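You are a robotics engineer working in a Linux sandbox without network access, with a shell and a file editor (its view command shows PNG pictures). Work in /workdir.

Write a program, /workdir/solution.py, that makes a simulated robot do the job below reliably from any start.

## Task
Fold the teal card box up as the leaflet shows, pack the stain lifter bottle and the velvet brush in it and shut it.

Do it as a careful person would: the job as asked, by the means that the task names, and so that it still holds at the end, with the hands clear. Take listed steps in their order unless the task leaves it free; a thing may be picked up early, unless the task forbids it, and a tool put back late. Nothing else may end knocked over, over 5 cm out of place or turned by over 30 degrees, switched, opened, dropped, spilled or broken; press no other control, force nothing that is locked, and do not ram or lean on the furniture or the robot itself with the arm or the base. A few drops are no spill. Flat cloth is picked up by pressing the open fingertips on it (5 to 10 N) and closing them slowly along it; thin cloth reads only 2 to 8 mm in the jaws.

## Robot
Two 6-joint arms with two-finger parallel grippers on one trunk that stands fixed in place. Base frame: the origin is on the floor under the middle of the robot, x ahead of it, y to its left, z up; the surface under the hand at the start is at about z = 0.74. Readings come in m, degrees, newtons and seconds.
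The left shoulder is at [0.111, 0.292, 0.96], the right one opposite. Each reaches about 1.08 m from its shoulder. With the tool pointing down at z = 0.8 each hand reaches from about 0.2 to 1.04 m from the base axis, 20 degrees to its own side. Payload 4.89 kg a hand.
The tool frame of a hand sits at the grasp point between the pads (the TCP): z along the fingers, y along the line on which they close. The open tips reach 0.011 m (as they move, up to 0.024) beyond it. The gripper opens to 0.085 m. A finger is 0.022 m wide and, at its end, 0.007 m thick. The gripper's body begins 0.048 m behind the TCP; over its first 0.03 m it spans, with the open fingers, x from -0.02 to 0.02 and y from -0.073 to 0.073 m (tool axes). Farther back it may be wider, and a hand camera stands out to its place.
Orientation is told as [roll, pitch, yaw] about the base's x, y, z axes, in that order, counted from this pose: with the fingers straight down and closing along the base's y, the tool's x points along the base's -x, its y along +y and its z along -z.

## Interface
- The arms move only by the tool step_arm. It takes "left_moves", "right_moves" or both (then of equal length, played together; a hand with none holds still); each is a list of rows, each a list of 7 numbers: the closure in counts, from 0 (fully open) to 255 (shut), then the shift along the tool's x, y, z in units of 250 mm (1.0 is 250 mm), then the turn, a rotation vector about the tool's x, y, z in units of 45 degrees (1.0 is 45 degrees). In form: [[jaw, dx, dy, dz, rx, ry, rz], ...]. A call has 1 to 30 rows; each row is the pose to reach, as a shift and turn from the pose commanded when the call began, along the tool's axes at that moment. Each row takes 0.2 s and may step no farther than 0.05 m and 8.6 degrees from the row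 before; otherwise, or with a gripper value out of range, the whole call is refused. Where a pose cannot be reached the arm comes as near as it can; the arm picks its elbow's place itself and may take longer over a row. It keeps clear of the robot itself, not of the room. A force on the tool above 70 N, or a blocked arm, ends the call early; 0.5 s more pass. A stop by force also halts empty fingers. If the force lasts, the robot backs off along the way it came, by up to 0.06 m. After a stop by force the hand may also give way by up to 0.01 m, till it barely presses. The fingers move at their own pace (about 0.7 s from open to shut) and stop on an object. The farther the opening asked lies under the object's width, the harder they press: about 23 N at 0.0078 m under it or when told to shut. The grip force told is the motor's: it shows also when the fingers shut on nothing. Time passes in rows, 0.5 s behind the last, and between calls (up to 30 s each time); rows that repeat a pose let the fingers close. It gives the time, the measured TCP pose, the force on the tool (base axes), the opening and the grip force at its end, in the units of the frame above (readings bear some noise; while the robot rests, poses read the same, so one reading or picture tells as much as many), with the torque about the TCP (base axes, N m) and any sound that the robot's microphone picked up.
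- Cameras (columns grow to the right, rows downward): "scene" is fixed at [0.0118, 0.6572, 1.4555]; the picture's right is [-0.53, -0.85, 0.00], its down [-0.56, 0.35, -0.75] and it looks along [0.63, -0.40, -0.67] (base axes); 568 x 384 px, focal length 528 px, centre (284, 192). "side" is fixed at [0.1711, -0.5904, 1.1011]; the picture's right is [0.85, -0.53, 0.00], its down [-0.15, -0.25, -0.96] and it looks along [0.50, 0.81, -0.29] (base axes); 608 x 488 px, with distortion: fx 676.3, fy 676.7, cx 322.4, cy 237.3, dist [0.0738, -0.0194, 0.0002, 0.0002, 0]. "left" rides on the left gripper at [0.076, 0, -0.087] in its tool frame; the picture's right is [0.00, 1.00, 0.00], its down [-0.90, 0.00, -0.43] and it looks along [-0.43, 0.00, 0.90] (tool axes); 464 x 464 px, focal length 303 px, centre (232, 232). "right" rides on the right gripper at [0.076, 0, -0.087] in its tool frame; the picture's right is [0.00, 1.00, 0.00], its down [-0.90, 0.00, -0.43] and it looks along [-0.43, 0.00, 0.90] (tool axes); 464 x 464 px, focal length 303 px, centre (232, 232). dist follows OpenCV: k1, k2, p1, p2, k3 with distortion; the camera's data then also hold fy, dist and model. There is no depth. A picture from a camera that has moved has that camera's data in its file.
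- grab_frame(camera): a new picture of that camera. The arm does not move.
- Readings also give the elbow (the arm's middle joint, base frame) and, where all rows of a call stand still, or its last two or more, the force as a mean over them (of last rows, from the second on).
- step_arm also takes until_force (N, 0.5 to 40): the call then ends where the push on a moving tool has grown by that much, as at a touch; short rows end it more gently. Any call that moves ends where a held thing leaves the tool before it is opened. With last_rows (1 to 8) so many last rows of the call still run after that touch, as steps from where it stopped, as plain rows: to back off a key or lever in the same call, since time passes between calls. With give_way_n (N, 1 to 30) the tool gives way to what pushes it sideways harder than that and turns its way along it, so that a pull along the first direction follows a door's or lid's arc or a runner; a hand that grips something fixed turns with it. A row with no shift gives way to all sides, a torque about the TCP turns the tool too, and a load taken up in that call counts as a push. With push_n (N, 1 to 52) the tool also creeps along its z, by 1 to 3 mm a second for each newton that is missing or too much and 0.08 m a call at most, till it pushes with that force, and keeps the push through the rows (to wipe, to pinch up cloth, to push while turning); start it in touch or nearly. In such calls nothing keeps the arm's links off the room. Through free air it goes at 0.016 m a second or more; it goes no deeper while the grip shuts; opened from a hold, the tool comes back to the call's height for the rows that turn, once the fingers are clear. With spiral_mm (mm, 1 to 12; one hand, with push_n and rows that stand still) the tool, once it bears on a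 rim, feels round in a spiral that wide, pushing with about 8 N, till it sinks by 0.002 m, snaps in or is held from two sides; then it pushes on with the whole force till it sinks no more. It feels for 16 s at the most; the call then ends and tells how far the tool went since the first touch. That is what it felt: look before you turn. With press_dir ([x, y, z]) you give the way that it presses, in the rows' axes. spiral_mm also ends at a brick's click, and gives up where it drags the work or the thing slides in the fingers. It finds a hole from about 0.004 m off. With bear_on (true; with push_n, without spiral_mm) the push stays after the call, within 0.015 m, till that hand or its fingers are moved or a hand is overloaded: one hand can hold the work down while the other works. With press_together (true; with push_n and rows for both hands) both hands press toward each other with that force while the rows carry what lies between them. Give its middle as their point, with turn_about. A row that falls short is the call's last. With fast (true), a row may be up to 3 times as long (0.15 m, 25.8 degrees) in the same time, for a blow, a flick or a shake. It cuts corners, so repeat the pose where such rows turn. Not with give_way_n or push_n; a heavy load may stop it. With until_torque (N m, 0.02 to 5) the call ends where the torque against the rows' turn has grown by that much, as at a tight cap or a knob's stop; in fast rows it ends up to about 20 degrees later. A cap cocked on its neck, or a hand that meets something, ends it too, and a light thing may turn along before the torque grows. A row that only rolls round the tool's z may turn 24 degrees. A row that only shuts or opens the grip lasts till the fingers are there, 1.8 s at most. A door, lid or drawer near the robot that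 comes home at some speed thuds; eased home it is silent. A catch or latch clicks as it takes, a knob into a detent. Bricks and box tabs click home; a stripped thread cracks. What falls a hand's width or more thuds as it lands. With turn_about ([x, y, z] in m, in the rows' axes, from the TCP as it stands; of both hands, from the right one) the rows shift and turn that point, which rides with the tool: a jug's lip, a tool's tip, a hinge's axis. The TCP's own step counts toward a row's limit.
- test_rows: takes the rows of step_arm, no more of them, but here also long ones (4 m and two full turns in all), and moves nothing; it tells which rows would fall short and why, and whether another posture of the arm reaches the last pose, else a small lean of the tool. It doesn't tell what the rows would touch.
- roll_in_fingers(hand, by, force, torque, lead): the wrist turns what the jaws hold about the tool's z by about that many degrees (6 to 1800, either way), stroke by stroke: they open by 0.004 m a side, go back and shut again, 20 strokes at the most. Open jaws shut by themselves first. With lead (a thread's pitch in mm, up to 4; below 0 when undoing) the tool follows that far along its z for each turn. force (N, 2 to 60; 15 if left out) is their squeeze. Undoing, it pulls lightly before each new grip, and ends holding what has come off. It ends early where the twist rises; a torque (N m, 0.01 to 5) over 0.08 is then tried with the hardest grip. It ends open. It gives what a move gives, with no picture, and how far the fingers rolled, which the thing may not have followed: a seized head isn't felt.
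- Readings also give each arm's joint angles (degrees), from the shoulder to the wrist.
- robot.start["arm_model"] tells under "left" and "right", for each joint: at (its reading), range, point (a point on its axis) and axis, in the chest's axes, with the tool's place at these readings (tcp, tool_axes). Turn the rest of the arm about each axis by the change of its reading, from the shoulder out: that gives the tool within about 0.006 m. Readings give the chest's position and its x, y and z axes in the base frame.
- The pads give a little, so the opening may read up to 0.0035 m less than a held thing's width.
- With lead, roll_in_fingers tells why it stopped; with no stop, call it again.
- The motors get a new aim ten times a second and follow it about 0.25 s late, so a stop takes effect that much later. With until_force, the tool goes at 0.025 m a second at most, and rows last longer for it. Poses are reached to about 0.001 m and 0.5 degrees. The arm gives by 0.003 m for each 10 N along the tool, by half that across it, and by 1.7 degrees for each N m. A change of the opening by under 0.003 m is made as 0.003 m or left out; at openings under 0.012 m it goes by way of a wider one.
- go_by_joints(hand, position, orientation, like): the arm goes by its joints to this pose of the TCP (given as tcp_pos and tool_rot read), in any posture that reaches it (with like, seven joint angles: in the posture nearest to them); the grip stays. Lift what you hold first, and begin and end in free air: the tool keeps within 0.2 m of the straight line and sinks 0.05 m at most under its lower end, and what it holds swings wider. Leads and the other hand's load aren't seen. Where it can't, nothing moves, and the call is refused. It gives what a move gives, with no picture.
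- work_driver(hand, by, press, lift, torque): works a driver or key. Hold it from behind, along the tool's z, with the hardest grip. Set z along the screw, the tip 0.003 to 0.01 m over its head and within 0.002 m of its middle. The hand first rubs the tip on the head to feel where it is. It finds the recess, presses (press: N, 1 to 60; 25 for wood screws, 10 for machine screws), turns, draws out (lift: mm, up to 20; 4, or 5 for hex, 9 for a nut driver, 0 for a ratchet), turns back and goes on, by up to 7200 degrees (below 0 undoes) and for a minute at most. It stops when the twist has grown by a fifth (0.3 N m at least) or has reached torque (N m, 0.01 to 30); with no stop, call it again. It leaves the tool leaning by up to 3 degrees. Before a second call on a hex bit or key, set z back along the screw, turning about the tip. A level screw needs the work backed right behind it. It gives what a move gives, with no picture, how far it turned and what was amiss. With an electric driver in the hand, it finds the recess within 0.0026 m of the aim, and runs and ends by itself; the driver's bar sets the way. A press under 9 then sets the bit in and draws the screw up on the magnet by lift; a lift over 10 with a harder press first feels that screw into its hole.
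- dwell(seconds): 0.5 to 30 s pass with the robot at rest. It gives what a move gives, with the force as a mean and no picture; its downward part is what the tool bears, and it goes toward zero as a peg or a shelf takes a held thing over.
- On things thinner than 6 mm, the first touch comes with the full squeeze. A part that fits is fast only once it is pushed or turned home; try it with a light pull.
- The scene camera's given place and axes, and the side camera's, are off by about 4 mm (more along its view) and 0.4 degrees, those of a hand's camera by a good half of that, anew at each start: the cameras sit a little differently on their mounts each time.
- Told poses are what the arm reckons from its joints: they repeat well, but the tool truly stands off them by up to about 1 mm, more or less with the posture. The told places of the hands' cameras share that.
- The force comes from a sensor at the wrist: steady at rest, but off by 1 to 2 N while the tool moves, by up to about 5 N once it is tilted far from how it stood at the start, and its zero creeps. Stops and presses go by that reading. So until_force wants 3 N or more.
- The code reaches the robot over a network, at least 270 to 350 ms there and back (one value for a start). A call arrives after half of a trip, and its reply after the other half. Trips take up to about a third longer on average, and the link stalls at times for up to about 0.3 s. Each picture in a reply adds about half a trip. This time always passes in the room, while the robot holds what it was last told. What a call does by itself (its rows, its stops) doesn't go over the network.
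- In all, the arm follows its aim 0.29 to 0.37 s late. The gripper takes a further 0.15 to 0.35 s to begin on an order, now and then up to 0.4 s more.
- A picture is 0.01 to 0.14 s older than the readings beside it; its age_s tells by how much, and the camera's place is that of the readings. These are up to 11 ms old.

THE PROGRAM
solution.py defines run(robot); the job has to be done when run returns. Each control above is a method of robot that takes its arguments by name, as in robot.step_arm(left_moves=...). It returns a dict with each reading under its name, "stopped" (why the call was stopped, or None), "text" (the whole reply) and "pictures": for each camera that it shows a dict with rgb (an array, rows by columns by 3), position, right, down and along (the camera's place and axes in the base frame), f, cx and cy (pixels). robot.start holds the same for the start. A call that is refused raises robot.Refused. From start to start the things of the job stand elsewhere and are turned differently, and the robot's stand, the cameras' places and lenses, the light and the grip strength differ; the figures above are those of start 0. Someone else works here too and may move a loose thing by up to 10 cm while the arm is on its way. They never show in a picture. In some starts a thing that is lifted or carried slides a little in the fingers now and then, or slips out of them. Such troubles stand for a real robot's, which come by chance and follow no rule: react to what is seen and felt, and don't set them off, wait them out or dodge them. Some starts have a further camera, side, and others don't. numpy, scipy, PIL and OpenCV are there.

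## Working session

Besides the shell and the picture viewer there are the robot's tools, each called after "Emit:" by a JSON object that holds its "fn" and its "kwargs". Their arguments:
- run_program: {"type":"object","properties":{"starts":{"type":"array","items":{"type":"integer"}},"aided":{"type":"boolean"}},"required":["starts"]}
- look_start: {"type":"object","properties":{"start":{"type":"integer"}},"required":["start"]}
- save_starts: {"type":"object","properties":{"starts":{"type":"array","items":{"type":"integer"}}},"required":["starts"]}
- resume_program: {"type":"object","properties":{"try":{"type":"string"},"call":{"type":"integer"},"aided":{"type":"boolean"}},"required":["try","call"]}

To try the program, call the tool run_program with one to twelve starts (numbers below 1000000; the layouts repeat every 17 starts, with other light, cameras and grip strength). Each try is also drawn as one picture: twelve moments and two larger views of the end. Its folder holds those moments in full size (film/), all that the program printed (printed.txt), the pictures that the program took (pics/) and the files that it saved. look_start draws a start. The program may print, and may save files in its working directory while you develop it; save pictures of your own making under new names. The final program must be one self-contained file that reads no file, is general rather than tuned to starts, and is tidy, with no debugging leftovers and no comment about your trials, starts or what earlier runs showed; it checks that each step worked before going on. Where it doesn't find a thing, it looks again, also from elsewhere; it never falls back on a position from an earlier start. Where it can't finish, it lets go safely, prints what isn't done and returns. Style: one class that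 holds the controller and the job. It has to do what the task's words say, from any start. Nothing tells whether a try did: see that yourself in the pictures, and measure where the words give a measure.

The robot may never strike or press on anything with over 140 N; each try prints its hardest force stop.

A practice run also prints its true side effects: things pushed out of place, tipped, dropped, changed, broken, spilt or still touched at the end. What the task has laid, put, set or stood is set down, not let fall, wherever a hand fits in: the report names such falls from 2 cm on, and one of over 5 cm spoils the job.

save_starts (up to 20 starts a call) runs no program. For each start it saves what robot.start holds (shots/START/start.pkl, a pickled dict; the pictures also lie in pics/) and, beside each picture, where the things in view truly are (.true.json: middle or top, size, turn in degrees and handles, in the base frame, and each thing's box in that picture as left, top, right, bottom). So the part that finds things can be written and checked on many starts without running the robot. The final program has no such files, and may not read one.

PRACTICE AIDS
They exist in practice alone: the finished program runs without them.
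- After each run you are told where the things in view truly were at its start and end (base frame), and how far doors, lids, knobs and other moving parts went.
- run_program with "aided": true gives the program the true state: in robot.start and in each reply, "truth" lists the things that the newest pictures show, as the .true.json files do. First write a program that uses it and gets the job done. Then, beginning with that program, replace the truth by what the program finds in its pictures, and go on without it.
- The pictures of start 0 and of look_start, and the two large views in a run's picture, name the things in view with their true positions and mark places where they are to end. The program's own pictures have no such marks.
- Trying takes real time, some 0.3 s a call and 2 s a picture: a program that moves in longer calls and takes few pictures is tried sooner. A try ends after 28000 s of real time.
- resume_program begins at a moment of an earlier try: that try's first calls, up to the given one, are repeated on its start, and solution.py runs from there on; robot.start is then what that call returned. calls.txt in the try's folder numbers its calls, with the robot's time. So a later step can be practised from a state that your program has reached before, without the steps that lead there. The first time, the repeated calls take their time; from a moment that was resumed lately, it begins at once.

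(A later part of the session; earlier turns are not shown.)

Emit:
{"fn": "run_program", "kwargs": {"starts": [0,1,2,5,8,11,13,15], "aided": true}}

```text
start 0: the program ran to its end; ended at 86 s after 42 calls; force stops 0; side effects: none; picture: runs/040_start0/film.png
truly, at the start (base frame, m): teal card box middle [0.65, 0.086, 0.741], turned 17.0 degrees; stain lifter bottle middle [0.695, 0.559, 0.75], turned 1.0 degrees; teal card box inside top [0.65, 0.088, 0.743], turned 17.0 degrees; velvet brush middle [0.54, -0.133, 0.751], turned -81.0 degrees; teal card box lid flap middle [0.564, 0.368, 0.741], turned to 0.0 degrees (shut 90.0, open 0.0); teal card box left front ear middle [0.571, -0.048, 0.741], turned to -0.0 degrees (shut 90.0, open 0.0); teal card box right lid wing middle [0.691, 0.312, 0.741], turned to 0.0 degrees (shut 90.0, open 0.0); teal card box lid middle [0.591, 0.278, 0.741], turned to 0.0 degrees (shut 90.0, open 0.0); scrap tray middle [0.535, 0.715, 0.755], turned -90.0 degrees; teal card box inner wall middle [0.696, -0.065, 0.741], turned to 0.0 degrees (shut 90.0, open 0.0); teal card box wall top middle [0.689, -0.039, 0.741], turned to -0.0 degrees (shut 90.0, open 0.0); teal card box left side middle [0.54, 0.052, 0.741], turned to 0.0 degrees (shut 90.0, open 0.0); teal card box front wall middle [0.681, -0.013, 0.741], turned to -0.0 degrees (shut 90.0, open 0.0); screw button middle [0.655, 0.857, 0.935], turned -90.0 degrees; teal card box left lid wing middle [0.49, 0.25, 0.741], turned to 0.0 degrees (shut 90.0, open 0.0); teal card box right back ear middle [0.731, 0.218, 0.741], turned to 0.0 degrees (shut 90.0, open 0.0)
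truly, at the end (base frame, m): teal card box middle [0.608, 0.146, 0.742], turned -3.0 degrees; stain lifter bottle middle [0.695, 0.559, 0.75], turned 1.0 degrees; teal card box inside top [0.608, 0.148, 0.743], turned -3.0 degrees; velvet brush middle [0.54, -0.133, 0.751], turned -81.0 degrees; teal card box lid flap middle [0.622, 0.44, 0.741], turned to 0.0 degrees (shut 90.0, open 0.0); teal card box inner wall middle [0.601, -0.012, 0.742], turned to 0.1 degrees (shut 90.0, open 0.0); teal card box wall top middle [0.602, 0.015, 0.742], turned to -0.1 degrees (shut 90.0, open 0.0); teal card box front wall middle [0.603, 0.043, 0.742], turned to -0.0 degrees (shut 90.0, open 0.0); teal card box lid middle [0.617, 0.347, 0.741], turned to -0.0 degrees (shut 90.0, open 0.0); teal card box left front ear middle [0.488, 0.046, 0.742], turned to 0.0 degrees (shut 90.0, open 0.0); teal card box right front ear middle [0.718, 0.036, 0.742], turned to 0.0 degrees (shut 90.0, open 0.0); teal card box right lid wing middle [0.723, 0.345, 0.742], turned to 0.2 degrees (shut 90.0, open 0.0); teal card box left lid wing middle [0.512, 0.355, 0.742], turned to 0.2 degrees (shut 90.0, open 0.0); teal card box left side middle [0.492, 0.151, 0.742], turned to 0.0 degrees (shut 90.0, open 0.0); teal card box back wall middle [0.613, 0.249, 0.741], turned to 0.0 degrees (shut 90.0, open 0.0); teal card box right side middle [0.723, 0.141, 0.742], turned to 0.1 degrees (shut 90.0, open 0.0)
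truly, parts that move: teal card box lid flap turns from 90 (shut) to 0 (open) degrees: 0 at the start, -0.1 to 0 on the way, 0 at the end; teal card box left front ear turns from 90 (shut) to 0 (open) degrees: -0 at the start, -0 to -0 on the way, 0 at the end; teal card box right lid wing turns from 90 (shut) to 0 (open) degrees: 0 at the start, 0 to 0.2 on the way, 0.2 at the end; teal card box lid turns from 90 (shut) to 0 (open) degrees: 0 at the start, 0 to 0 on the way, -0 at the end; teal card box inner wall turns from 90 (shut) to 0 (open) degrees: 0 at the start, 0 to 0.3 on the way, 0.1 at the end; teal card box wall top turns from 90 (shut) to 0 (open) degrees: -0 at the start, -0.2 to -0 on the way, -0.1 at the end; teal card box left side turns from 90 (shut) to 0 (open) degrees: 0 at the start, 0 to 0 on the way, 0 at the end; teal card box front wall turns from 90 (shut) to 0 (open) degrees: -0 at the start, -0 to -0 on the way, -0 at the end
The box is folded, packed and shut.

start 1: the program ran to its end; ended at 138 s after 74 calls; force stops 0; side effects: none; picture: runs/040_start1/film.png
truly, at the start (base frame, m): teal card box middle [0.718, 0.077, 0.741], turned 15.0 degrees; stain lifter bottle middle [0.716, 0.642, 0.75], turned -169.0 degrees; teal card box inside top [0.718, 0.078, 0.743], turned 15.0 degrees; velvet brush middle [0.512, 0.099, 0.751], turned -62.0 degrees; teal card box left front ear middle [0.634, -0.055, 0.741], turned to -0.0 degrees (shut 90.0, open 0.0); teal card box wall top middle [0.752, -0.049, 0.741], turned to -0.0 degrees (shut 90.0, open 0.0); teal card box inner wall middle [0.759, -0.075, 0.741], turned to 0.0 degrees (shut 90.0, open 0.0); teal card box front wall middle [0.745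, -0.023, 0.741], turned to -0.0 degrees (shut 90.0, open 0.0); teal card box left side middle [0.607, 0.047, 0.741], turned to 0.0 degrees (shut 90.0, open 0.0); scrap tray middle [0.535, 0.715, 0.755], turned -90.0 degrees; teal card box right front ear middle [0.857, 0.005, 0.741], turned to -0.0 degrees (shut 90.0, open 0.0); teal card box left back ear middle [0.58, 0.146, 0.741], turned to 0.0 degrees (shut 90.0, open 0.0); teal card box back wall middle [0.692, 0.176, 0.741], turned to -0.0 degrees (shut 90.0, open 0.0); teal card box right side middle [0.83, 0.107, 0.741], turned to 0.0 degrees (shut 90.0, open 0.0); edge foam block middle [0.655, 0.857, 0.832], turned -90.0 degrees; spring middle [0.655, 0.904, 0.832], turned -90.0 degrees
truly, at the end (base frame, m): teal card box middle [0.674, 0.045, 0.742], turned 0.0 degrees; stain lifter bottle middle [0.716, 0.642, 0.75], turned -169.0 degrees; teal card box inside top [0.674, 0.046, 0.743], turned 0.0 degrees; velvet brush middle [0.47, 0.191, 0.751], turned 90.0 degrees; teal card box inner wall middle [0.674, -0.113, 0.741], turned to 0.1 degrees (shut 90.0, open 0.0); teal card box lid flap middle [0.672, 0.339, 0.741], turned to -0.0 degrees (shut 90.0, open 0.0); teal card box wall top middle [0.674, -0.086, 0.742], turned to -0.1 degrees (shut 90.0, open 0.0); teal card box front wall middle [0.674, -0.059, 0.742], turned to 0.0 degrees (shut 90.0, open 0.0); teal card box lid middle [0.673, 0.246, 0.741], turned to 0.0 degrees (shut 90.0, open 0.0); teal card box left front ear middle [0.559, -0.061, 0.742], turned to 0.1 degrees (shut 90.0, open 0.0); teal card box right front ear middle [0.79, -0.06, 0.742], turned to 0.0 degrees (shut 90.0, open 0.0); teal card box left lid wing middle [0.567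, 0.249, 0.742], turned to 0.1 degrees (shut 90.0, open 0.0); teal card box right lid wing middle [0.778, 0.25, 0.742], turned to 0.1 degrees (shut 90.0, open 0.0); teal card box back wall middle [0.673, 0.148, 0.742], turned to -0.0 degrees (shut 90.0, open 0.0); teal card box left side middle [0.558, 0.044, 0.742], turned to 0.1 degrees (shut 90.0, open 0.0); teal card box right side middle [0.789, 0.045, 0.742], turned to 0.0 degrees (shut 90.0, open 0.0)
truly, parts that move: teal card box left front ear turns from 90 (shut) to 0 (open) degrees: -0 at the start, -0 to 0.1 on the way, 0.1 at the end; teal card box wall top turns from 90 (shut) to 0 (open) degrees: -0 at the start, -0.2 to -0 on the way, -0.1 at the end; teal card box inner wall turns from 90 (shut) to 0 (open) degrees: 0 at the start, 0 to 0.2 on the way, 0.1 at the end; teal card box front wall turns from 90 (shut) to 0 (open) degrees: -0 at the start, -0 to -0 on the way, 0 at the end; teal card box left side turns from 90 (shut) to 0 (open) degrees: 0 at the start, 0 to 0.1 on the way, 0.1 at the end; teal card box right front ear turns from 90 (shut) to 0 (open) degrees: -0 at the start, -0 to -0 on the way, 0 at the end; teal card box left back ear turns from 90 (shut) to 0 (open) degrees: 0 at the start, 0 to 0 on the way, 0 at the end; teal card box back wall turns from 90 (shut) to 0 (open) degrees: -0 at the start, -0 to -0 on the way, -0 at the end
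The box is folded, packed and shut.

start 2: the program ran to its end; ended at 67 s after 28 calls; force stops 0; side effects: none; picture: runs/040_start2/film.png
truly, at the start (base frame, m): teal card box middle [0.725, 0.383, 0.741], turned 151.0 degrees; stain lifter bottle middle [0.653, 0.707, 0.75], turned -44.0 degrees; teal card box inside top [0.724, 0.382, 0.743], turned 151.0 degrees; velvet brush middle [0.716, 0.023, 0.751], turned 168.0 degrees; teal card box lid flap middle [0.581, 0.126, 0.741], turned to 0.0 degrees (shut 90.0, open 0.0); teal card box lid middle [0.627, 0.208, 0.741], turned to 0.0 degrees (shut 90.0, open 0.0); teal card box left lid wing middle [0.717, 0.153, 0.741], turned to 0.0 degrees (shut 90.0, open 0.0); teal card box right lid wing middle [0.533, 0.256, 0.741], turned to 0.0 degrees (shut 90.0, open 0.0); teal card box right back ear middle [0.574, 0.35, 0.741], turned to 0.0 degrees (shut 90.0, open 0.0); teal card box right side middle [0.624, 0.44, 0.741], turned to 0.0 degrees (shut 90.0, open 0.0); teal card box back wall middle [0.674, 0.293, 0.741], turned to -0.0 degrees (shut 90.0, open 0.0); teal card box left back ear middle [0.775, 0.237, 0.741], turned to 0.0 degrees (shut 90.0, open 0.0); teal card box right front ear middle [0.676, 0.531, 0.741], turned to -0.0 degrees (shut 90.0, open 0.0)
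truly, at the end (base frame, m): teal card box middle [0.725, 0.383, 0.742], turned 151.0 degrees; stain lifter bottle middle [0.653, 0.707, 0.75], turned -44.0 degrees; teal card box inside top [0.724, 0.382, 0.743], turned 151.0 degrees; velvet brush middle [0.716, 0.023, 0.751], turned 168.0 degrees; teal card box left back ear middle [0.775, 0.237, 0.741], turned to 0.0 degrees (shut 90.0, open 0.0); teal card box left lid wing middle [0.717, 0.153, 0.742], turned to 0.0 degrees (shut 90.0, open 0.0); teal card box back wall middle [0.674, 0.293, 0.742], turned to 0.0 degrees (shut 90.0, open 0.0); teal card box lid middle [0.627, 0.208, 0.742], turned to -0.0 degrees (shut 90.0, open 0.0); teal card box lid flap middle [0.581, 0.126, 0.741], turned to -0.0 degrees (shut 90.0, open 0.0); teal card box left side middle [0.826, 0.326, 0.742], turned to -0.0 degrees (shut 90.0, open 0.0); teal card box right lid wing middle [0.533, 0.256, 0.742], turned to 0.0 degrees (shut 90.0, open 0.0); box leaflet middle [1.008, 0.276, 0.873], turned -102.0 degrees; teal card box right back ear middle [0.574, 0.35, 0.741], turned to 0.0 degrees (shut 90.0, open 0.0); teal card box left front ear middle [0.877, 0.418, 0.742], turned to -0.0 degrees (shut 90.0, open 0.0); teal card box right side middle [0.624, 0.44, 0.742], turned to -0.0 degrees (shut 90.0, open 0.0); teal card box front wall middle [0.775, 0.473, 0.742], turned to -0.0 degrees (shut 90.0, open 0.0)
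truly, parts that move: teal card box lid flap turns from 90 (shut) to 0 (open) degrees: 0 at the start, 0 to 0 on the way, -0 at the end; teal card box lid turns from 90 (shut) to 0 (open) degrees: 0 at the start, 0 to 0 on the way, -0 at the end; teal card box left lid wing turns from 90 (shut) to 0 (open) degrees: 0 at the start, 0 to 0 on the way, 0 at the end; teal card box right lid wing turns from 90 (shut) to 0 (open) degrees: 0 at the start, 0 to 0 on the way, 0 at the end; teal card box right back ear turns from 90 (shut) to 0 (open) degrees: 0 at the start, 0 to 0 on the way, 0 at the end; teal card box right side turns from 90 (shut) to 0 (open) degrees: 0 at the start, 0 to 0 on the way, -0 at the end; teal card box back wall turns from 90 (shut) to 0 (open) degrees: -0 at the start, -0 to -0 on the way, 0 at the end; teal card box left back ear turns from 90 (shut) to 0 (open) degrees: 0 at the start, 0 to 0 on the way, 0 at the end
EXC left hand out of reach, approached as far as the arm can: row 9 (row 9: the arm would meet the other arm; short by 0.018 m and 4.0 degrees)

start 5: the program ran to its end; ended at 104 s after 50 calls; force stops 0; side effects: none; picture: runs/040_start5/film.png
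truly, at the start (base frame, m): teal card box middle [0.593, 0.325, 0.741], turned 170.0 degrees; stain lifter bottle middle [0.621, 0.587, 0.75], turned 18.0 degrees; teal card box inside top [0.593, 0.324, 0.743], turned 170.0 degrees; velvet brush middle [0.583, -0.055, 0.751], turned -119.0 degrees; teal card box lid flap middle [0.544, 0.035, 0.741], turned to 0.0 degrees (shut 90.0, open 0.0); teal card box lid middle [0.559, 0.127, 0.741], turned to 0.0 degrees (shut 90.0, open 0.0); teal card box right front ear middle [0.497, 0.448, 0.741], turned to -0.0 degrees (shut 90.0, open 0.0); teal card box left lid wing middle [0.663, 0.106, 0.741], turned to 0.0 degrees (shut 90.0, open 0.0); teal card box right lid wing middle [0.455, 0.142, 0.741], turned to 0.0 degrees (shut 90.0, open 0.0); teal card box right side middle [0.479, 0.345, 0.741], turned to 0.0 degrees (shut 90.0, open 0.0); teal card box wall top middle [0.615, 0.454, 0.741], turned to -0.0 degrees (shut 90.0, open 0.0); teal card box inner wall middle [0.62, 0.481, 0.741], turned to 0.0 degrees (shut 90.0, open 0.0); teal card box front wall middle [0.611, 0.427, 0.741], turned to -0.0 degrees (shut 90.0, open 0.0); teal card box back wall middle [0.576, 0.224, 0.741], turned to -0.0 degrees (shut 90.0, open 0.0); teal card box left back ear middle [0.69, 0.205, 0.741], turned to 0.0 degrees (shut 90.0, open 0.0); teal card box right back ear middle [0.462, 0.244, 0.741], turned to 0.0 degrees (shut 90.0, open 0.0)
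truly, at the end (base frame, m): teal card box middle [0.605, 0.317, 0.742], turned 176.0 degrees; stain lifter bottle middle [0.621, 0.587, 0.75], turned 18.0 degrees; teal card box inside top [0.604, 0.316, 0.743], turned 176.0 degrees; velvet brush middle [0.581, -0.091, 0.751], turned -165.0 degrees; teal card box inner wall middle [0.614, 0.475, 0.742], turned to 0.2 degrees (shut 90.0, open 0.0); teal card box wall top middle [0.613, 0.448, 0.742], turned to -0.2 degrees (shut 90.0, open 0.0); teal card box lid flap middle [0.586, 0.023, 0.741], turned to -0.0 degrees (shut 90.0, open 0.0); teal card box front wall middle [0.611, 0.421, 0.742], turned to -0.0 degrees (shut 90.0, open 0.0); teal card box lid middle [0.592, 0.117, 0.741], turned to 0.0 degrees (shut 90.0, open 0.0); teal card box left lid wing middle [0.697, 0.107, 0.742], turned to 0.1 degrees (shut 90.0, open 0.0); teal card box right front ear middle [0.496, 0.429, 0.742], turned to 0.0 degrees (shut 90.0, open 0.0); teal card box left front ear middle [0.726, 0.415, 0.742], turned to 0.0 degrees (shut 90.0, open 0.0); teal card box right lid wing middle [0.487, 0.12, 0.742], turned to 0.1 degrees (shut 90.0, open 0.0); teal card box right side middle [0.489, 0.325, 0.742], turned to 0.0 degrees (shut 90.0, open 0.0); teal card box back wall middle [0.598, 0.214, 0.741], turned to 0.0 degrees (shut 90.0, open 0.0); teal card box left side middle [0.72, 0.31, 0.742], turned to 0.0 degrees (shut 90.0, open 0.0)
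truly, parts that move: teal card box lid flap turns from 90 (shut) to 0 (open) degrees: 0 at the start, 0 to 0 on the way, -0 at the end; teal card box lid turns from 90 (shut) to 0 (open) degrees: 0 at the start, 0 to 0 on the way, 0 at the end; teal card box right front ear turns from 90 (shut) to 0 (open) degrees: -0 at the start, -0 to -0 on the way, 0 at the end; teal card box left lid wing turns from 90 (shut) to 0 (open) degrees: 0 at the start, 0 to 0.1 on the way, 0.1 at the end; teal card box right lid wing turns from 90 (shut) to 0 (open) degrees: 0 at the start, 0 to 0.1 on the way, 0.1 at the end; teal card box right side turns from 90 (shut) to 0 (open) degrees: 0 at the start, 0 to 0 on the way, 0 at the end; teal card box wall top turns from 90 (shut) to 0 (open) degrees: -0 at the start, -0.2 to -0 on the way, -0.2 at the end; teal card box inner wall turns from 90 (shut) to 0 (open) degrees: 0 at the start, 0 to 0.2 on the way, 0.2 at the end
The box is folded, packed and shut.

start 8: the program ran to its end; ended at 90 s after 43 calls; force stops 0; side effects: none; picture: runs/040_start8/film.png
truly, at the start (base frame, m): teal card box middle [0.681, 0.307, 0.741], turned 166.0 degrees; stain lifter bottle middle [0.742, 0.64, 0.75], turned -33.0 degrees; teal card box inside top [0.681, 0.306, 0.743], turned 166.0 degrees; velvet brush middle [0.7, -0.052, 0.751], turned 4.0 degrees; teal card box lid flap middle [0.612, 0.021, 0.741], turned to 0.0 degrees (shut 90.0, open 0.0); teal card box lid middle [0.634, 0.112, 0.741], turned to 0.0 degrees (shut 90.0, open 0.0); teal card box right lid wing middle [0.531, 0.134, 0.741], turned to 0.0 degrees (shut 90.0, open 0.0); scrap tray middle [0.585, 0.815, 0.755], turned -90.0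 degrees; teal card box left lid wing middle [0.736, 0.084, 0.741], turned to 0.0 degrees (shut 90.0, open 0.0); teal card box back wall middle [0.657, 0.207, 0.741], turned to -0.0 degrees (shut 90.0, open 0.0); teal card box right back ear middle [0.545, 0.235, 0.741], turned to 0.0 degrees (shut 90.0, open 0.0); teal card box left back ear middle [0.769, 0.18, 0.741], turned to 0.0 degrees (shut 90.0, open 0.0)
truly, at the end (base frame, m): teal card box middle [0.657, 0.343, 0.742], turned 177.0 degrees; stain lifter bottle middle [0.742, 0.64, 0.75], turned -33.0 degrees; teal card box inside top [0.657, 0.341, 0.743], turned 177.0 degrees; velvet brush middle [0.7, -0.052, 0.751], turned 4.0 degrees; teal card box lid flap middle [0.639, 0.049, 0.741], turned to -0.0 degrees (shut 90.0, open 0.0); teal card box inner wall middle [0.667, 0.5, 0.742], turned to 0.1 degrees (shut 90.0, open 0.0); teal card box wall top middle [0.665, 0.473, 0.742], turned to -0.1 degrees (shut 90.0, open 0.0); teal card box front wall middle [0.663, 0.446, 0.742], turned to -0.0 degrees (shut 90.0, open 0.0); teal card box lid middle [0.645, 0.142, 0.741], turned to -0.0 degrees (shut 90.0, open 0.0); teal card box right front ear middle [0.548, 0.455, 0.742], turned to 0.0 degrees (shut 90.0, open 0.0); teal card box right lid wing middle [0.539, 0.145, 0.742], turned to 0.1 degrees (shut 90.0, open 0.0); teal card box left front ear middle [0.779, 0.441, 0.742], turned to 0.0 degrees (shut 90.0, open 0.0); teal card box left lid wing middle [0.75, 0.133, 0.742], turned to 0.1 degrees (shut 90.0, open 0.0); teal card box back wall middle [0.651, 0.24, 0.741], turned to 0.0 degrees (shut 90.0, open 0.0); teal card box right side middle [0.541, 0.35, 0.742], turned to 0.0 degrees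 (shut 90.0, open 0.0); teal card box left side middle [0.772, 0.336, 0.742], turned to 0.0 degrees (shut 90.0, open 0.0)
truly, parts that move: teal card box lid flap turns from 90 (shut) to 0 (open) degrees: 0 at the start, 0 to 0 on the way, -0 at the end; teal card box lid turns from 90 (shut) to 0 (open) degrees: 0 at the start, 0 to 0 on the way, -0 at the end; teal card box right lid wing turns from 90 (shut) to 0 (open) degrees: 0 at the start, 0 to 0.1 on the way, 0.1 at the end; teal card box left lid wing turns from 90 (shut) to 0 (open) degrees: 0 at the start, 0 to 0.1 on the way, 0.1 at the end; teal card box back wall turns from 90 (shut) to 0 (open) degrees: -0 at the start, -0 to -0 on the way, 0 at the end; teal card box right back ear turns from 90 (shut) to 0 (open) degrees: 0 at the start, 0 to 0 on the way, 0 at the end; teal card box left back ear turns from 90 (shut) to 0 (open) degrees: 0 at the start, 0 to 0 on the way, 0 at the end; teal card box right front ear turns from 90 (shut) to 0 (open) degrees: -0 at the start, -0 to -0 on the way, 0 at the end
The box is folded, packed and shut.

start 11: the program ran to its end; ended at 107 s after 58 calls; force stops 0; side effects: none; picture: runs/040_start11/film.png
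truly, at the start (base frame, m): teal card box middle [0.722, 0.258, 0.741], turned 10.0 degrees; stain lifter bottle middle [0.608, 0.609, 0.75], turned -7.0 degrees; teal card box inside top [0.722, 0.259, 0.743], turned 10.0 degrees; velvet brush middle [0.738, -0.035, 0.751], turned 38.0 degrees; teal card box left lid wing middle [0.583, 0.441, 0.741], turned to 0.0 degrees (shut 90.0, open 0.0); teal card box left back ear middle [0.591, 0.339, 0.741], turned to 0.0 degrees (shut 90.0, open 0.0); teal card box left front ear middle [0.627, 0.134, 0.741], turned to -0.0 degrees (shut 90.0, open 0.0); teal card box lid middle [0.688, 0.456, 0.741], turned to 0.0 degrees (shut 90.0, open 0.0); teal card box lid flap middle [0.671, 0.548, 0.741], turned to 0.0 degrees (shut 90.0, open 0.0); teal card box inner wall middle [0.75, 0.102, 0.741], turned to 0.0 degrees (shut 90.0, open 0.0); teal card box back wall middle [0.705, 0.359, 0.741], turned to -0.0 degrees (shut 90.0, open 0.0); teal card box wall top middle [0.745, 0.129, 0.741], turned to -0.0 degrees (shut 90.0, open 0.0); teal card box front wall middle [0.74, 0.156, 0.741], turned to -0.0 degrees (shut 90.0, open 0.0); teal card box left side middle [0.609, 0.238, 0.741], turned to 0.0 degrees (shut 90.0, open 0.0); teal card box right lid wing middle [0.791, 0.477, 0.741], turned to 0.0 degrees (shut 90.0, open 0.0); scrap tray middle [0.535, 0.765, 0.755], turned -90.0 degrees
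truly, at the end (base frame, m): teal card box middle [0.607, 0.175, 0.742], turned -12.0 degrees; stain lifter bottle middle [0.608, 0.609, 0.75], turned -7.0 degrees; teal card box inside top [0.608, 0.176, 0.743], turned -12.0 degrees; velvet brush middle [0.738, -0.035, 0.751], turned 38.0 degrees; teal card box lid flap middle [0.667, 0.463, 0.741], turned to -0.0 degrees (shut 90.0, open 0.0); teal card box inner wall middle [0.575, 0.02, 0.742], turned to 0.1 degrees (shut 90.0, open 0.0); teal card box wall top middle [0.581, 0.047, 0.742], turned to -0.1 degrees (shut 90.0, open 0.0); teal card box front wall middle [0.586, 0.074, 0.742], turned to -0.0 degrees (shut 90.0, open 0.0); teal card box lid middle [0.648, 0.372, 0.741], turned to -0.0 degrees (shut 90.0, open 0.0); teal card box left front ear middle [0.473, 0.095, 0.742], turned to 0.0 degrees (shut 90.0, open 0.0); teal card box right front ear middle [0.699, 0.048, 0.742], turned to 0.0 degrees (shut 90.0, open 0.0); teal card box left lid wing middle [0.546, 0.396, 0.742], turned to 0.2 degrees (shut 90.0, open 0.0); teal card box right lid wing middle [0.752, 0.353, 0.742], turned to 0.1 degrees (shut 90.0, open 0.0); teal card box back wall middle [0.628, 0.276, 0.741], turned to 0.0 degrees (shut 90.0, open 0.0); teal card box left side middle [0.494, 0.198, 0.742], turned to 0.1 degrees (shut 90.0, open 0.0); teal card box right side middle [0.721, 0.151, 0.742], turned to 0.0 degrees (shut 90.0, open 0.0)
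truly, parts that move: teal card box left lid wing turns from 90 (shut) to 0 (open) degrees: 0 at the start, 0 to 0.3 on the way, 0.2 at the end; teal card box left back ear turns from 90 (shut) to 0 (open) degrees: 0 at the start, 0 to 0 on the way, 0 at the end; teal card box left front ear turns from 90 (shut) to 0 (open) degrees: -0 at the start, -0 to -0 on the way, 0 at the end; teal card box lid turns from 90 (shut) to 0 (open) degrees: 0 at the start, 0 to 0 on the way, -0 at the end; teal card box lid flap turns from 90 (shut) to 0 (open) degrees: 0 at the start, 0 to 0.1 on the way, -0 at the end; teal card box inner wall turns from 90 (shut) to 0 (open) degrees: 0 at the start, 0 to 0.2 on the way, 0.1 at the end; teal card box back wall turns from 90 (shut) to 0 (open) degrees: -0 at the start, -0.1 to -0 on the way, 0 at the end; teal card box wall top turns from 90 (shut) to 0 (open) degrees: -0 at the start, -0.2 to -0 on the way, -0.1 at the end
The box is folded, packed and shut.

start 13: the program ran to its end; ended at 65 s after 29 calls; force stops 0; side effects: none; picture: runs/040_start13/film.png
truly, at the start (base frame, m): teal card box middle [0.598, 0.384, 0.741], turned 144.0 degrees; stain lifter bottle middle [0.796, 0.701, 0.75], turned 66.0 degrees; teal card box inside top [0.597, 0.383, 0.743], turned 144.0 degrees; velvet brush middle [0.593, 0.033, 0.751], turned 146.0 degrees; teal card box left lid wing middle [0.562, 0.157, 0.741], turned to 0.0 degrees (shut 90.0, open 0.0); teal card box lid flap middle [0.424, 0.147, 0.741], turned to 0.0 degrees (shut 90.0, open 0.0); teal card box lid middle [0.479, 0.222, 0.741], turned to -0.0 degrees (shut 90.0, open 0.0); teal card box left back ear middle [0.631, 0.233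, 0.741], turned to 0.0 degrees (shut 90.0, open 0.0); teal card box right front ear middle [0.567, 0.537, 0.741], turned to -0.0 degrees (shut 90.0, open 0.0); teal card box right side middle [0.505, 0.453, 0.741], turned to 0.0 degrees (shut 90.0, open 0.0); teal card box back wall middle [0.537, 0.301, 0.741], turned to -0.0 degrees (shut 90.0, open 0.0); scrap tray middle [0.535, 0.815, 0.755], turned -90.0 degrees; teal card box right back ear middle [0.445, 0.37, 0.741], turned to 0.0 degrees (shut 90.0, open 0.0); teal card box right lid wing middle [0.393, 0.282, 0.741], turned to 0.0 degrees (shut 90.0, open 0.0); teal card box left side middle [0.692, 0.316, 0.741], turned to -0.0 degrees (shut 90.0, open 0.0); teal card box front wall middle [0.66, 0.468, 0.741], turned to -0.0 degrees (shut 90.0, open 0.0)
truly, at the end (base frame, m): teal card box middle [0.598, 0.384, 0.741], turned 144.0 degrees; stain lifter bottle middle [0.796, 0.701, 0.75], turned 66.0 degrees; teal card box inside top [0.597, 0.383, 0.743], turned 144.0 degrees; velvet brush middle [0.593, 0.033, 0.751], turned 146.0 degrees; teal card box left back ear middle [0.631, 0.233, 0.742], turned to 0.0 degrees (shut 90.0, open 0.0); teal card box left lid wing middle [0.563, 0.157, 0.741], turned to 0.0 degrees (shut 90.0, open 0.0); teal card box back wall middle [0.537, 0.301, 0.741], turned to 0.0 degrees (shut 90.0, open 0.0); teal card box left side middle [0.692, 0.316, 0.742], turned to 0.0 degrees (shut 90.0, open 0.0); teal card box lid flap middle [0.424, 0.147, 0.742], turned to 0.0 degrees (shut 90.0, open 0.0); teal card box lid middle [0.479, 0.222, 0.741], turned to -0.0 degrees (shut 90.0, open 0.0); teal card box right lid wing middle [0.393, 0.282, 0.741], turned to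 -0.0 degrees (shut 90.0, open 0.0); box leaflet middle [0.9, 0.208, 0.873], turned -87.0 degrees; teal card box left front ear middle [0.754, 0.401, 0.742], turned to -0.0 degrees (shut 90.0, open 0.0); teal card box right back ear middle [0.445, 0.37, 0.742], turned to 0.0 degrees (shut 90.0, open 0.0); teal card box front wall middle [0.66, 0.468, 0.741], turned to 0.0 degrees (shut 90.0, open 0.0); teal card box right side middle [0.505, 0.453, 0.742], turned to 0.0 degrees (shut 90.0, open 0.0)
truly, parts that move: teal card box left lid wing turns from 90 (shut) to 0 (open) degrees: 0 at the start, 0 to 0 on the way, 0 at the end; teal card box lid flap turns from 90 (shut) to 0 (open) degrees: 0 at the start, 0 to 0 on the way, 0 at the end; teal card box lid turns from 90 (shut) to 0 (open) degrees: -0 at the start, -0.1 to -0 on the way, -0 at the end; teal card box left back ear turns from 90 (shut) to 0 (open) degrees: 0 at the start, 0 to 0 on the way, 0 at the end; teal card box right front ear turns from 90 (shut) to 0 (open) degrees: -0 at the start, -0 to -0 on the way, 0 at the end; teal card box right side turns from 90 (shut) to 0 (open) degrees: 0 at the start, 0 to 0 on the way, 0 at the end; teal card box back wall turns from 90 (shut) to 0 (open) degrees: -0 at the start, -0.1 to -0 on the way, 0 at the end; teal card box right back ear turns from 90 (shut) to 0 (open) degrees: 0 at the start, 0 to 0 on the way, 0 at the end
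EXC left hand out of reach, approached as far as the arm can: row 8 (row 8: the arm would meet the other arm; short by 0.032 m and 6.0 degrees)

start 15: the program ran to its end; ended at 88 s after 43 calls; force stops 0; side effects: none; picture: runs/040_start15/film.png
truly, at the start (base frame, m): teal card box middle [0.616, 0.449, 0.741], turned -175.0 degrees; stain lifter bottle middle [0.561, 0.667, 0.75], turned 178.0 degrees; teal card box inside top [0.617, 0.448, 0.743], turned -175.0 degrees; velvet brush middle [0.709, 0.02, 0.751], turned 65.0 degrees; teal card box right front ear middle [0.492, 0.543, 0.741], turned to -0.0 degrees (shut 90.0, open 0.0); teal card box right side middle [0.501, 0.439, 0.741], turned to 0.0 degrees (shut 90.0, open 0.0); teal card box lid flap middle [0.644, 0.156, 0.741], turned to 0.0 degrees (shut 90.0, open 0.0); teal card box right lid wing middle [0.53, 0.236, 0.741], turned to 0.0 degrees (shut 90.0, open 0.0); teal card box front wall middle [0.607, 0.552, 0.741], turned to -0.0 degrees (shut 90.0, open 0.0); teal card box wall top middle [0.604, 0.579, 0.741], turned to -0.0 degrees (shut 90.0, open 0.0); teal card box lid middle [0.635, 0.249, 0.741], turned to 0.0 degrees (shut 90.0, open 0.0); teal card box right back ear middle [0.511, 0.336, 0.741], turned to 0.0 degrees (shut 90.0, open 0.0); teal card box inner wall middle [0.602, 0.606, 0.741], turned to 0.0 degrees (shut 90.0, open 0.0); teal card box back wall middle [0.626, 0.346, 0.741], turned to -0.0 degrees (shut 90.0, open 0.0); teal card box left lid wing middle [0.74, 0.255, 0.741], turned to 0.0 degrees (shut 90.0, open 0.0); scrap tray middle [0.535, 0.815, 0.755], turned -90.0 degrees
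truly, at the end (base frame, m): teal card box middle [0.612, 0.397, 0.742], turned -180.0 degrees; stain lifter bottle middle [0.561, 0.667, 0.75], turned 178.0 degrees; teal card box inside top [0.612, 0.395, 0.743], turned -180.0 degrees; velvet brush middle [0.709, 0.02, 0.751], turned 65.0 degrees; teal card box inner wall middle [0.612, 0.555, 0.742], turned to 0.1 degrees (shut 90.0, open 0.0); teal card box lid flap middle [0.612, 0.102, 0.742], turned to 0.0 degrees (shut 90.0, open 0.0); teal card box wall top middle [0.612, 0.528, 0.742], turned to -0.1 degrees (shut 90.0, open 0.0); teal card box front wall middle [0.612, 0.5, 0.742], turned to -0.0 degrees (shut 90.0, open 0.0); teal card box lid middle [0.612, 0.196, 0.741], turned to 0.0 degrees (shut 90.0, open 0.0); teal card box right front ear middle [0.497, 0.502, 0.742], turned to 0.0 degrees (shut 90.0, open 0.0); teal card box left front ear middle [0.728, 0.502, 0.742], turned to 0.0 degrees (shut 90.0, open 0.0); teal card box right lid wing middle [0.507, 0.193, 0.742], turned to 0.2 degrees (shut 90.0, open 0.0); teal card box left lid wing middle [0.718, 0.193, 0.742], turned to 0.0 degrees (shut 90.0, open 0.0); teal card box right side middle [0.497, 0.397, 0.742], turned to 0.1 degrees (shut 90.0, open 0.0); teal card box back wall middle [0.612, 0.294, 0.742], turned to -0.0 degrees (shut 90.0, open 0.0); teal card box left side middle [0.728, 0.397, 0.742], turned to 0.0 degrees (shut 90.0, open 0.0)
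truly, parts that move: teal card box right front ear turns from 90 (shut) to 0 (open) degrees: -0 at the start, -0 to -0 on the way, 0 at the end; teal card box right side turns from 90 (shut) to 0 (open) degrees: 0 at the start, 0 to 0.1 on the way, 0.1 at the end; teal card box lid flap turns from 90 (shut) to 0 (open) degrees: 0 at the start, -0.1 to 0 on the way, 0 at the end; teal card box right lid wing turns from 90 (shut) to 0 (open) degrees: 0 at the start, 0 to 0.2 on the way, 0.2 at the end; teal card box front wall turns from 90 (shut) to 0 (open) degrees: -0 at the start, -0 to -0 on the way, -0 at the end; teal card box wall top turns from 90 (shut) to 0 (open) degrees: -0 at the start, -0.2 to -0 on the way, -0.1 at the end; teal card box lid turns from 90 (shut) to 0 (open) degrees: 0 at the start, 0 to 0 on the way, 0 at the end; teal card box right back ear turns from 90 (shut) to 0 (open) degrees: 0 at the start, 0 to 0 on the way, 0 at the end
The box is folded, packed and shut.
```

```bash
cd /workdir; for d in runs/040_*; do echo "#### $d"; grep -v "^  " $d/log.txt | grep -v "^==" | cut -c1-230 | sed 's/calib .* z /z /'; done
```

```text
#### runs/040_start0
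z 739.8 [[-0.0, 0.5, 0.0], [2.1, -2.3, 0.3], [0.0, -0.5, -0.0], [2.3, 0.9, -2.2]] [-0.1  1.1 -0.1] edge [ 434. -194.]
spot bottle [695.5 558.6] 0.7 0.93 [ 0.5 -0.4] -0.3
spot brush [ 538.6 -132. ] 97.8 0.9 [-1.4  1. ] -1.2
L0 err [-0.4  1.2 -0.1] [[127, 127], [137, 137]]  0.2s
plan [649.5  87.   16.9] [606. 147.  -3.]
L1 err [-0.5  1.1 -0. ] [[141, 141], [131, 131]]  0.2s
plan [613.  137.4  -0.4] [606.  147.4  -3. ]
L2 err [-0.6  0.9 -0.1] [[146, 146], [94, 94]]  0.2s
plan [607.5 146.9  -2.8] [607.5 146.9  -2.8]
#### runs/040_start1
z 739.8 [[-0.1, -1.1, 0.1], [0.6, -2.8, -3.3], [0.0, 1.0, -0.1], [4.9, 0.6, -0.1]] [-0.3  1.1  0.2] edge [ 434. -194.]
spot bottle [718.  641.6] 10.8 0.97 [ 2.  -0.4] -0.2
spot brush [511.3  99. ] 118.3 0.99 [-0.7  0. ] 0.3
L0 err [-0.3  1.1  0.2] [[122, 122], [142, 142]]  0.2s
plan [718.   77.5  15.1] [666.   47.5   0. ]
spot brush [511.6  98.7] 117.9 0.97 [-0.4 -0.3] -0.1
L1 err [-0.1  1.   0.2] [[123, 123], [142, 142]]  0.2s
L2 err [-0.2  1.  -0. ] [[151, 151], [124, 124]]  0.2s
plan [687.7  53.4   5.1] [672.   43.4  -0. ]
L3 err [-0.2  0.4  0.1] [[149, 149], [131, 131]]  0.2s
plan [678.3  45.4   1.3] [672.   45.4   0. ]
L4 err [-0.1  0.3  0.2] [[150, 150], [106, 106]]  0.2s
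plan [675.4  45.3   0.7] [672.   45.3   0. ]
L5 err [ 0.   0.5 -0.1] [[151, 151], [98, 98]]  0.1s
plan [673.5  45.3   0.3] [672.   45.3   0. ]
#### runs/040_start11
z 740.0 [[0.9, 0.3, 0.9], [-1.6, -1.2, -3.5], [-0.9, -0.2, -0.9], [2.9, 0.1, 0.9]] [0.5 1.2 0.1] edge [ 434. -144.]
spot bottle [608.5 609.8] 172.3 0.95 [0.5 0.8] -0.7
spot brush [735.7 -34.4] 37.7 0.99 [-2.3  0.6] -0.3
L0 err [0.5 1.2 0.1] [[119, 119], [141, 141]]  0.2s
plan [722.8 258.8   9.9] [606.  178.8 -12. ]
L1 err [ 0.4  1.1 -0.2] [[151, 151], [105, 105]]  0.5s
plan [666.5 213.1  -1.6] [606.  173.1 -12. ]
L2 err [ 0.   1.4 -0.1] [[150, 151], [122, 122]]  0.2s
plan [627.  184.4  -8.8] [606.  174.4 -12. ]
L3 err [-0.2  1.5 -0. ] [[144, 144], [104, 104]]  0.2s
plan [610.6 176.2 -11.4] [606.  176.2 -12. ]
L4 err [-0.1  1.6 -0.1] [[145, 145], [96, 96]]  0.1s
plan [607.4 176.1 -11.8] [607.4 176.1 -11.8]
#### runs/040_start13
z 739.7 [[-0.3, 0.0, 0.1], [-0.7, -0.9, 1.4], [0.3, -0.0, -0.1], [1.7, 1.1, 4.6]] [-0.1 -0.   0.2] edge [434. -94.]
spot bottle [797.  700.5] 68.1 0.76 [ 1.  -0.5] 2.1
spot brush [593.3  33.2] 146.0 0.99 [0.3 0.2] -0.0
L0 err [-0.3 -0.   0.2] [[141, 141], [127, 127]]  0.2s
plan [598.3 384.7 143.8] [606.  384.7 180. ]
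!! left hand out of reach, approached as far as the arm can: row 8 (row 8: the arm would meet the other arm; short by 0.032 m and 6.0 degrees)
up(0) if short else self.reply["stopped"])
RuntimeError: left hand out of reach, approached as far as the arm can: row 8 (row 8: the arm would meet the other arm; short by 0.032 m and 6.0 degrees)

During handling of the above exception, another exception occurred:

Traceback (most recent call last):
SystemError: left hand out of reach, approached as far as the arm can: row 8 (row 8: the arm would meet the other arm; short by 0.032 m and 6.0 degrees)

#### runs/040_start15
z 739.5 [[0.3, -0.9, -0.3], [0.3, -2.0, -2.2], [-0.3, 0.9, 0.3], [-0.8, -0.6, -2.6]] [ 0.6  1.  -0.1] edge [434. -94.]
spot bottle [561.8 666.6] -2.3 0.97 [ 0.8 -0.4] -0.3
spot brush [709.1  20.3] 64.9 1.0 [0.1 0.3] -0.1
L0 err [ 0.4  0.9 -0.1] [[137, 137], [122, 122]]  0.2s
plan [ 617.   448.4 -174.7] [ 612.   398.4 -180. ]
L1 err [ 0.3  0.9 -0.1] [[97, 97], [139, 139]]  0.2s
plan [ 614.1  405.2 -179.4] [ 612.   395.2 -180. ]
L2 err [ 0.6  0.9 -0. ] [[95, 95], [143, 143]]  0.2s
plan [ 612.9  396.1 -180. ] [ 612.9  396.1 -180. ]
#### runs/040_start2
z 740.6 [[-0.5, -0.4, -0.1], [0.9, -0.4, 3.1], [0.5, 0.4, 0.1], [-0.5, -2.2, -2.1]] [0.2 1.5 0.2] edge [482. -46.]
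spot bottle [652.6 705.5] 136.4 0.87 [-0.4 -1.5] 0.4
spot brush [716.1  23.1] 167.5 0.94 [0.1 0.1] -0.5
L0 err [0.4 1.6 0.2] [[142, 142], [126, 126]]  0.2s
plan [724.5 381.4 150.8] [684.  331.4 180. ]
!! left hand out of reach, approached as far as the arm can: row 9 (row 9: the arm would meet the other arm; short by 0.018 m and 4.0 degrees)
up(0) if short else self.reply["stopped"])
RuntimeError: left hand out of reach, approached as far as the arm can: row 9 (row 9: the arm would meet the other arm; short by 0.018 m and 4.0 degrees)

During handling of the above exception, another exception occurred:

Traceback (most recent call last):
SystemError: left hand out of reach, approached as far as the arm can: row 9 (row 9: the arm would meet the other arm; short by 0.018 m and 4.0 degrees)

#### runs/040_start5
z 739.5 [[0.3, -1.2, 0.4], [0.2, -0.5, -0.6], [-0.3, 1.1, -0.4], [0.7, -1.4, 5.5]] [0.2 0.8 0.2] edge [ 434. -144.]
spot bottle [621.2 585.6] 17.5 0.97 [ 0.2 -1.4] -0.5
spot brush [583.5 -54.4] 61.1 0.97 [0.5 0.6] 0.1
L0 err [0.3 0.7 0.1] [[137, 137], [130, 130]]  0.2s
plan [593.4 324.6 170.3] [612.  314.6 180. ]
spot brush [583.1 -55. ] 61.5 0.91 [ 0.1 -0. ] 0.5
L1 err [0.3 0.7 0.1] [[137, 137], [128, 128]]  0.2s
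L2 err [-0.1  1.1 -0.1] [[94, 94], [125, 125]]  0.2s
plan [604.3 316.4 176.6] [604.3 316.4 176.6]
#### runs/040_start8
z 739.8 [[-0.3, -0.2, -0.1], [2.0, -0.7, 0.6], [0.3, 0.2, 0.1], [-1.5, -0.4, 4.2]] [-0.7  0.3 -0. ] edge [482. -94.]
spot bottle [741.3 640.5] 146.5 0.92 [-0.7  0.5] -0.5
spot brush [698.2 -50.9] 4.4 0.98 [-1.8  1.1] 0.4
L0 err [-0.9  0.3 -0. ] [[142, 142], [127, 127]]  0.1s
plan [680.6 307.5 166.3] [654.  337.5 177. ]
L1 err [-0.4  0.2 -0.1] [[121, 121], [154, 154]]  0.2s
plan [664.6 333.2 174.2] [654.  343.2 177. ]
L2 err [-1.1 -0.   0.3] [[92, 92], [149, 150]]  0.2s
plan [655.9 343.1 176.6] [655.9 343.1 176.6]
```

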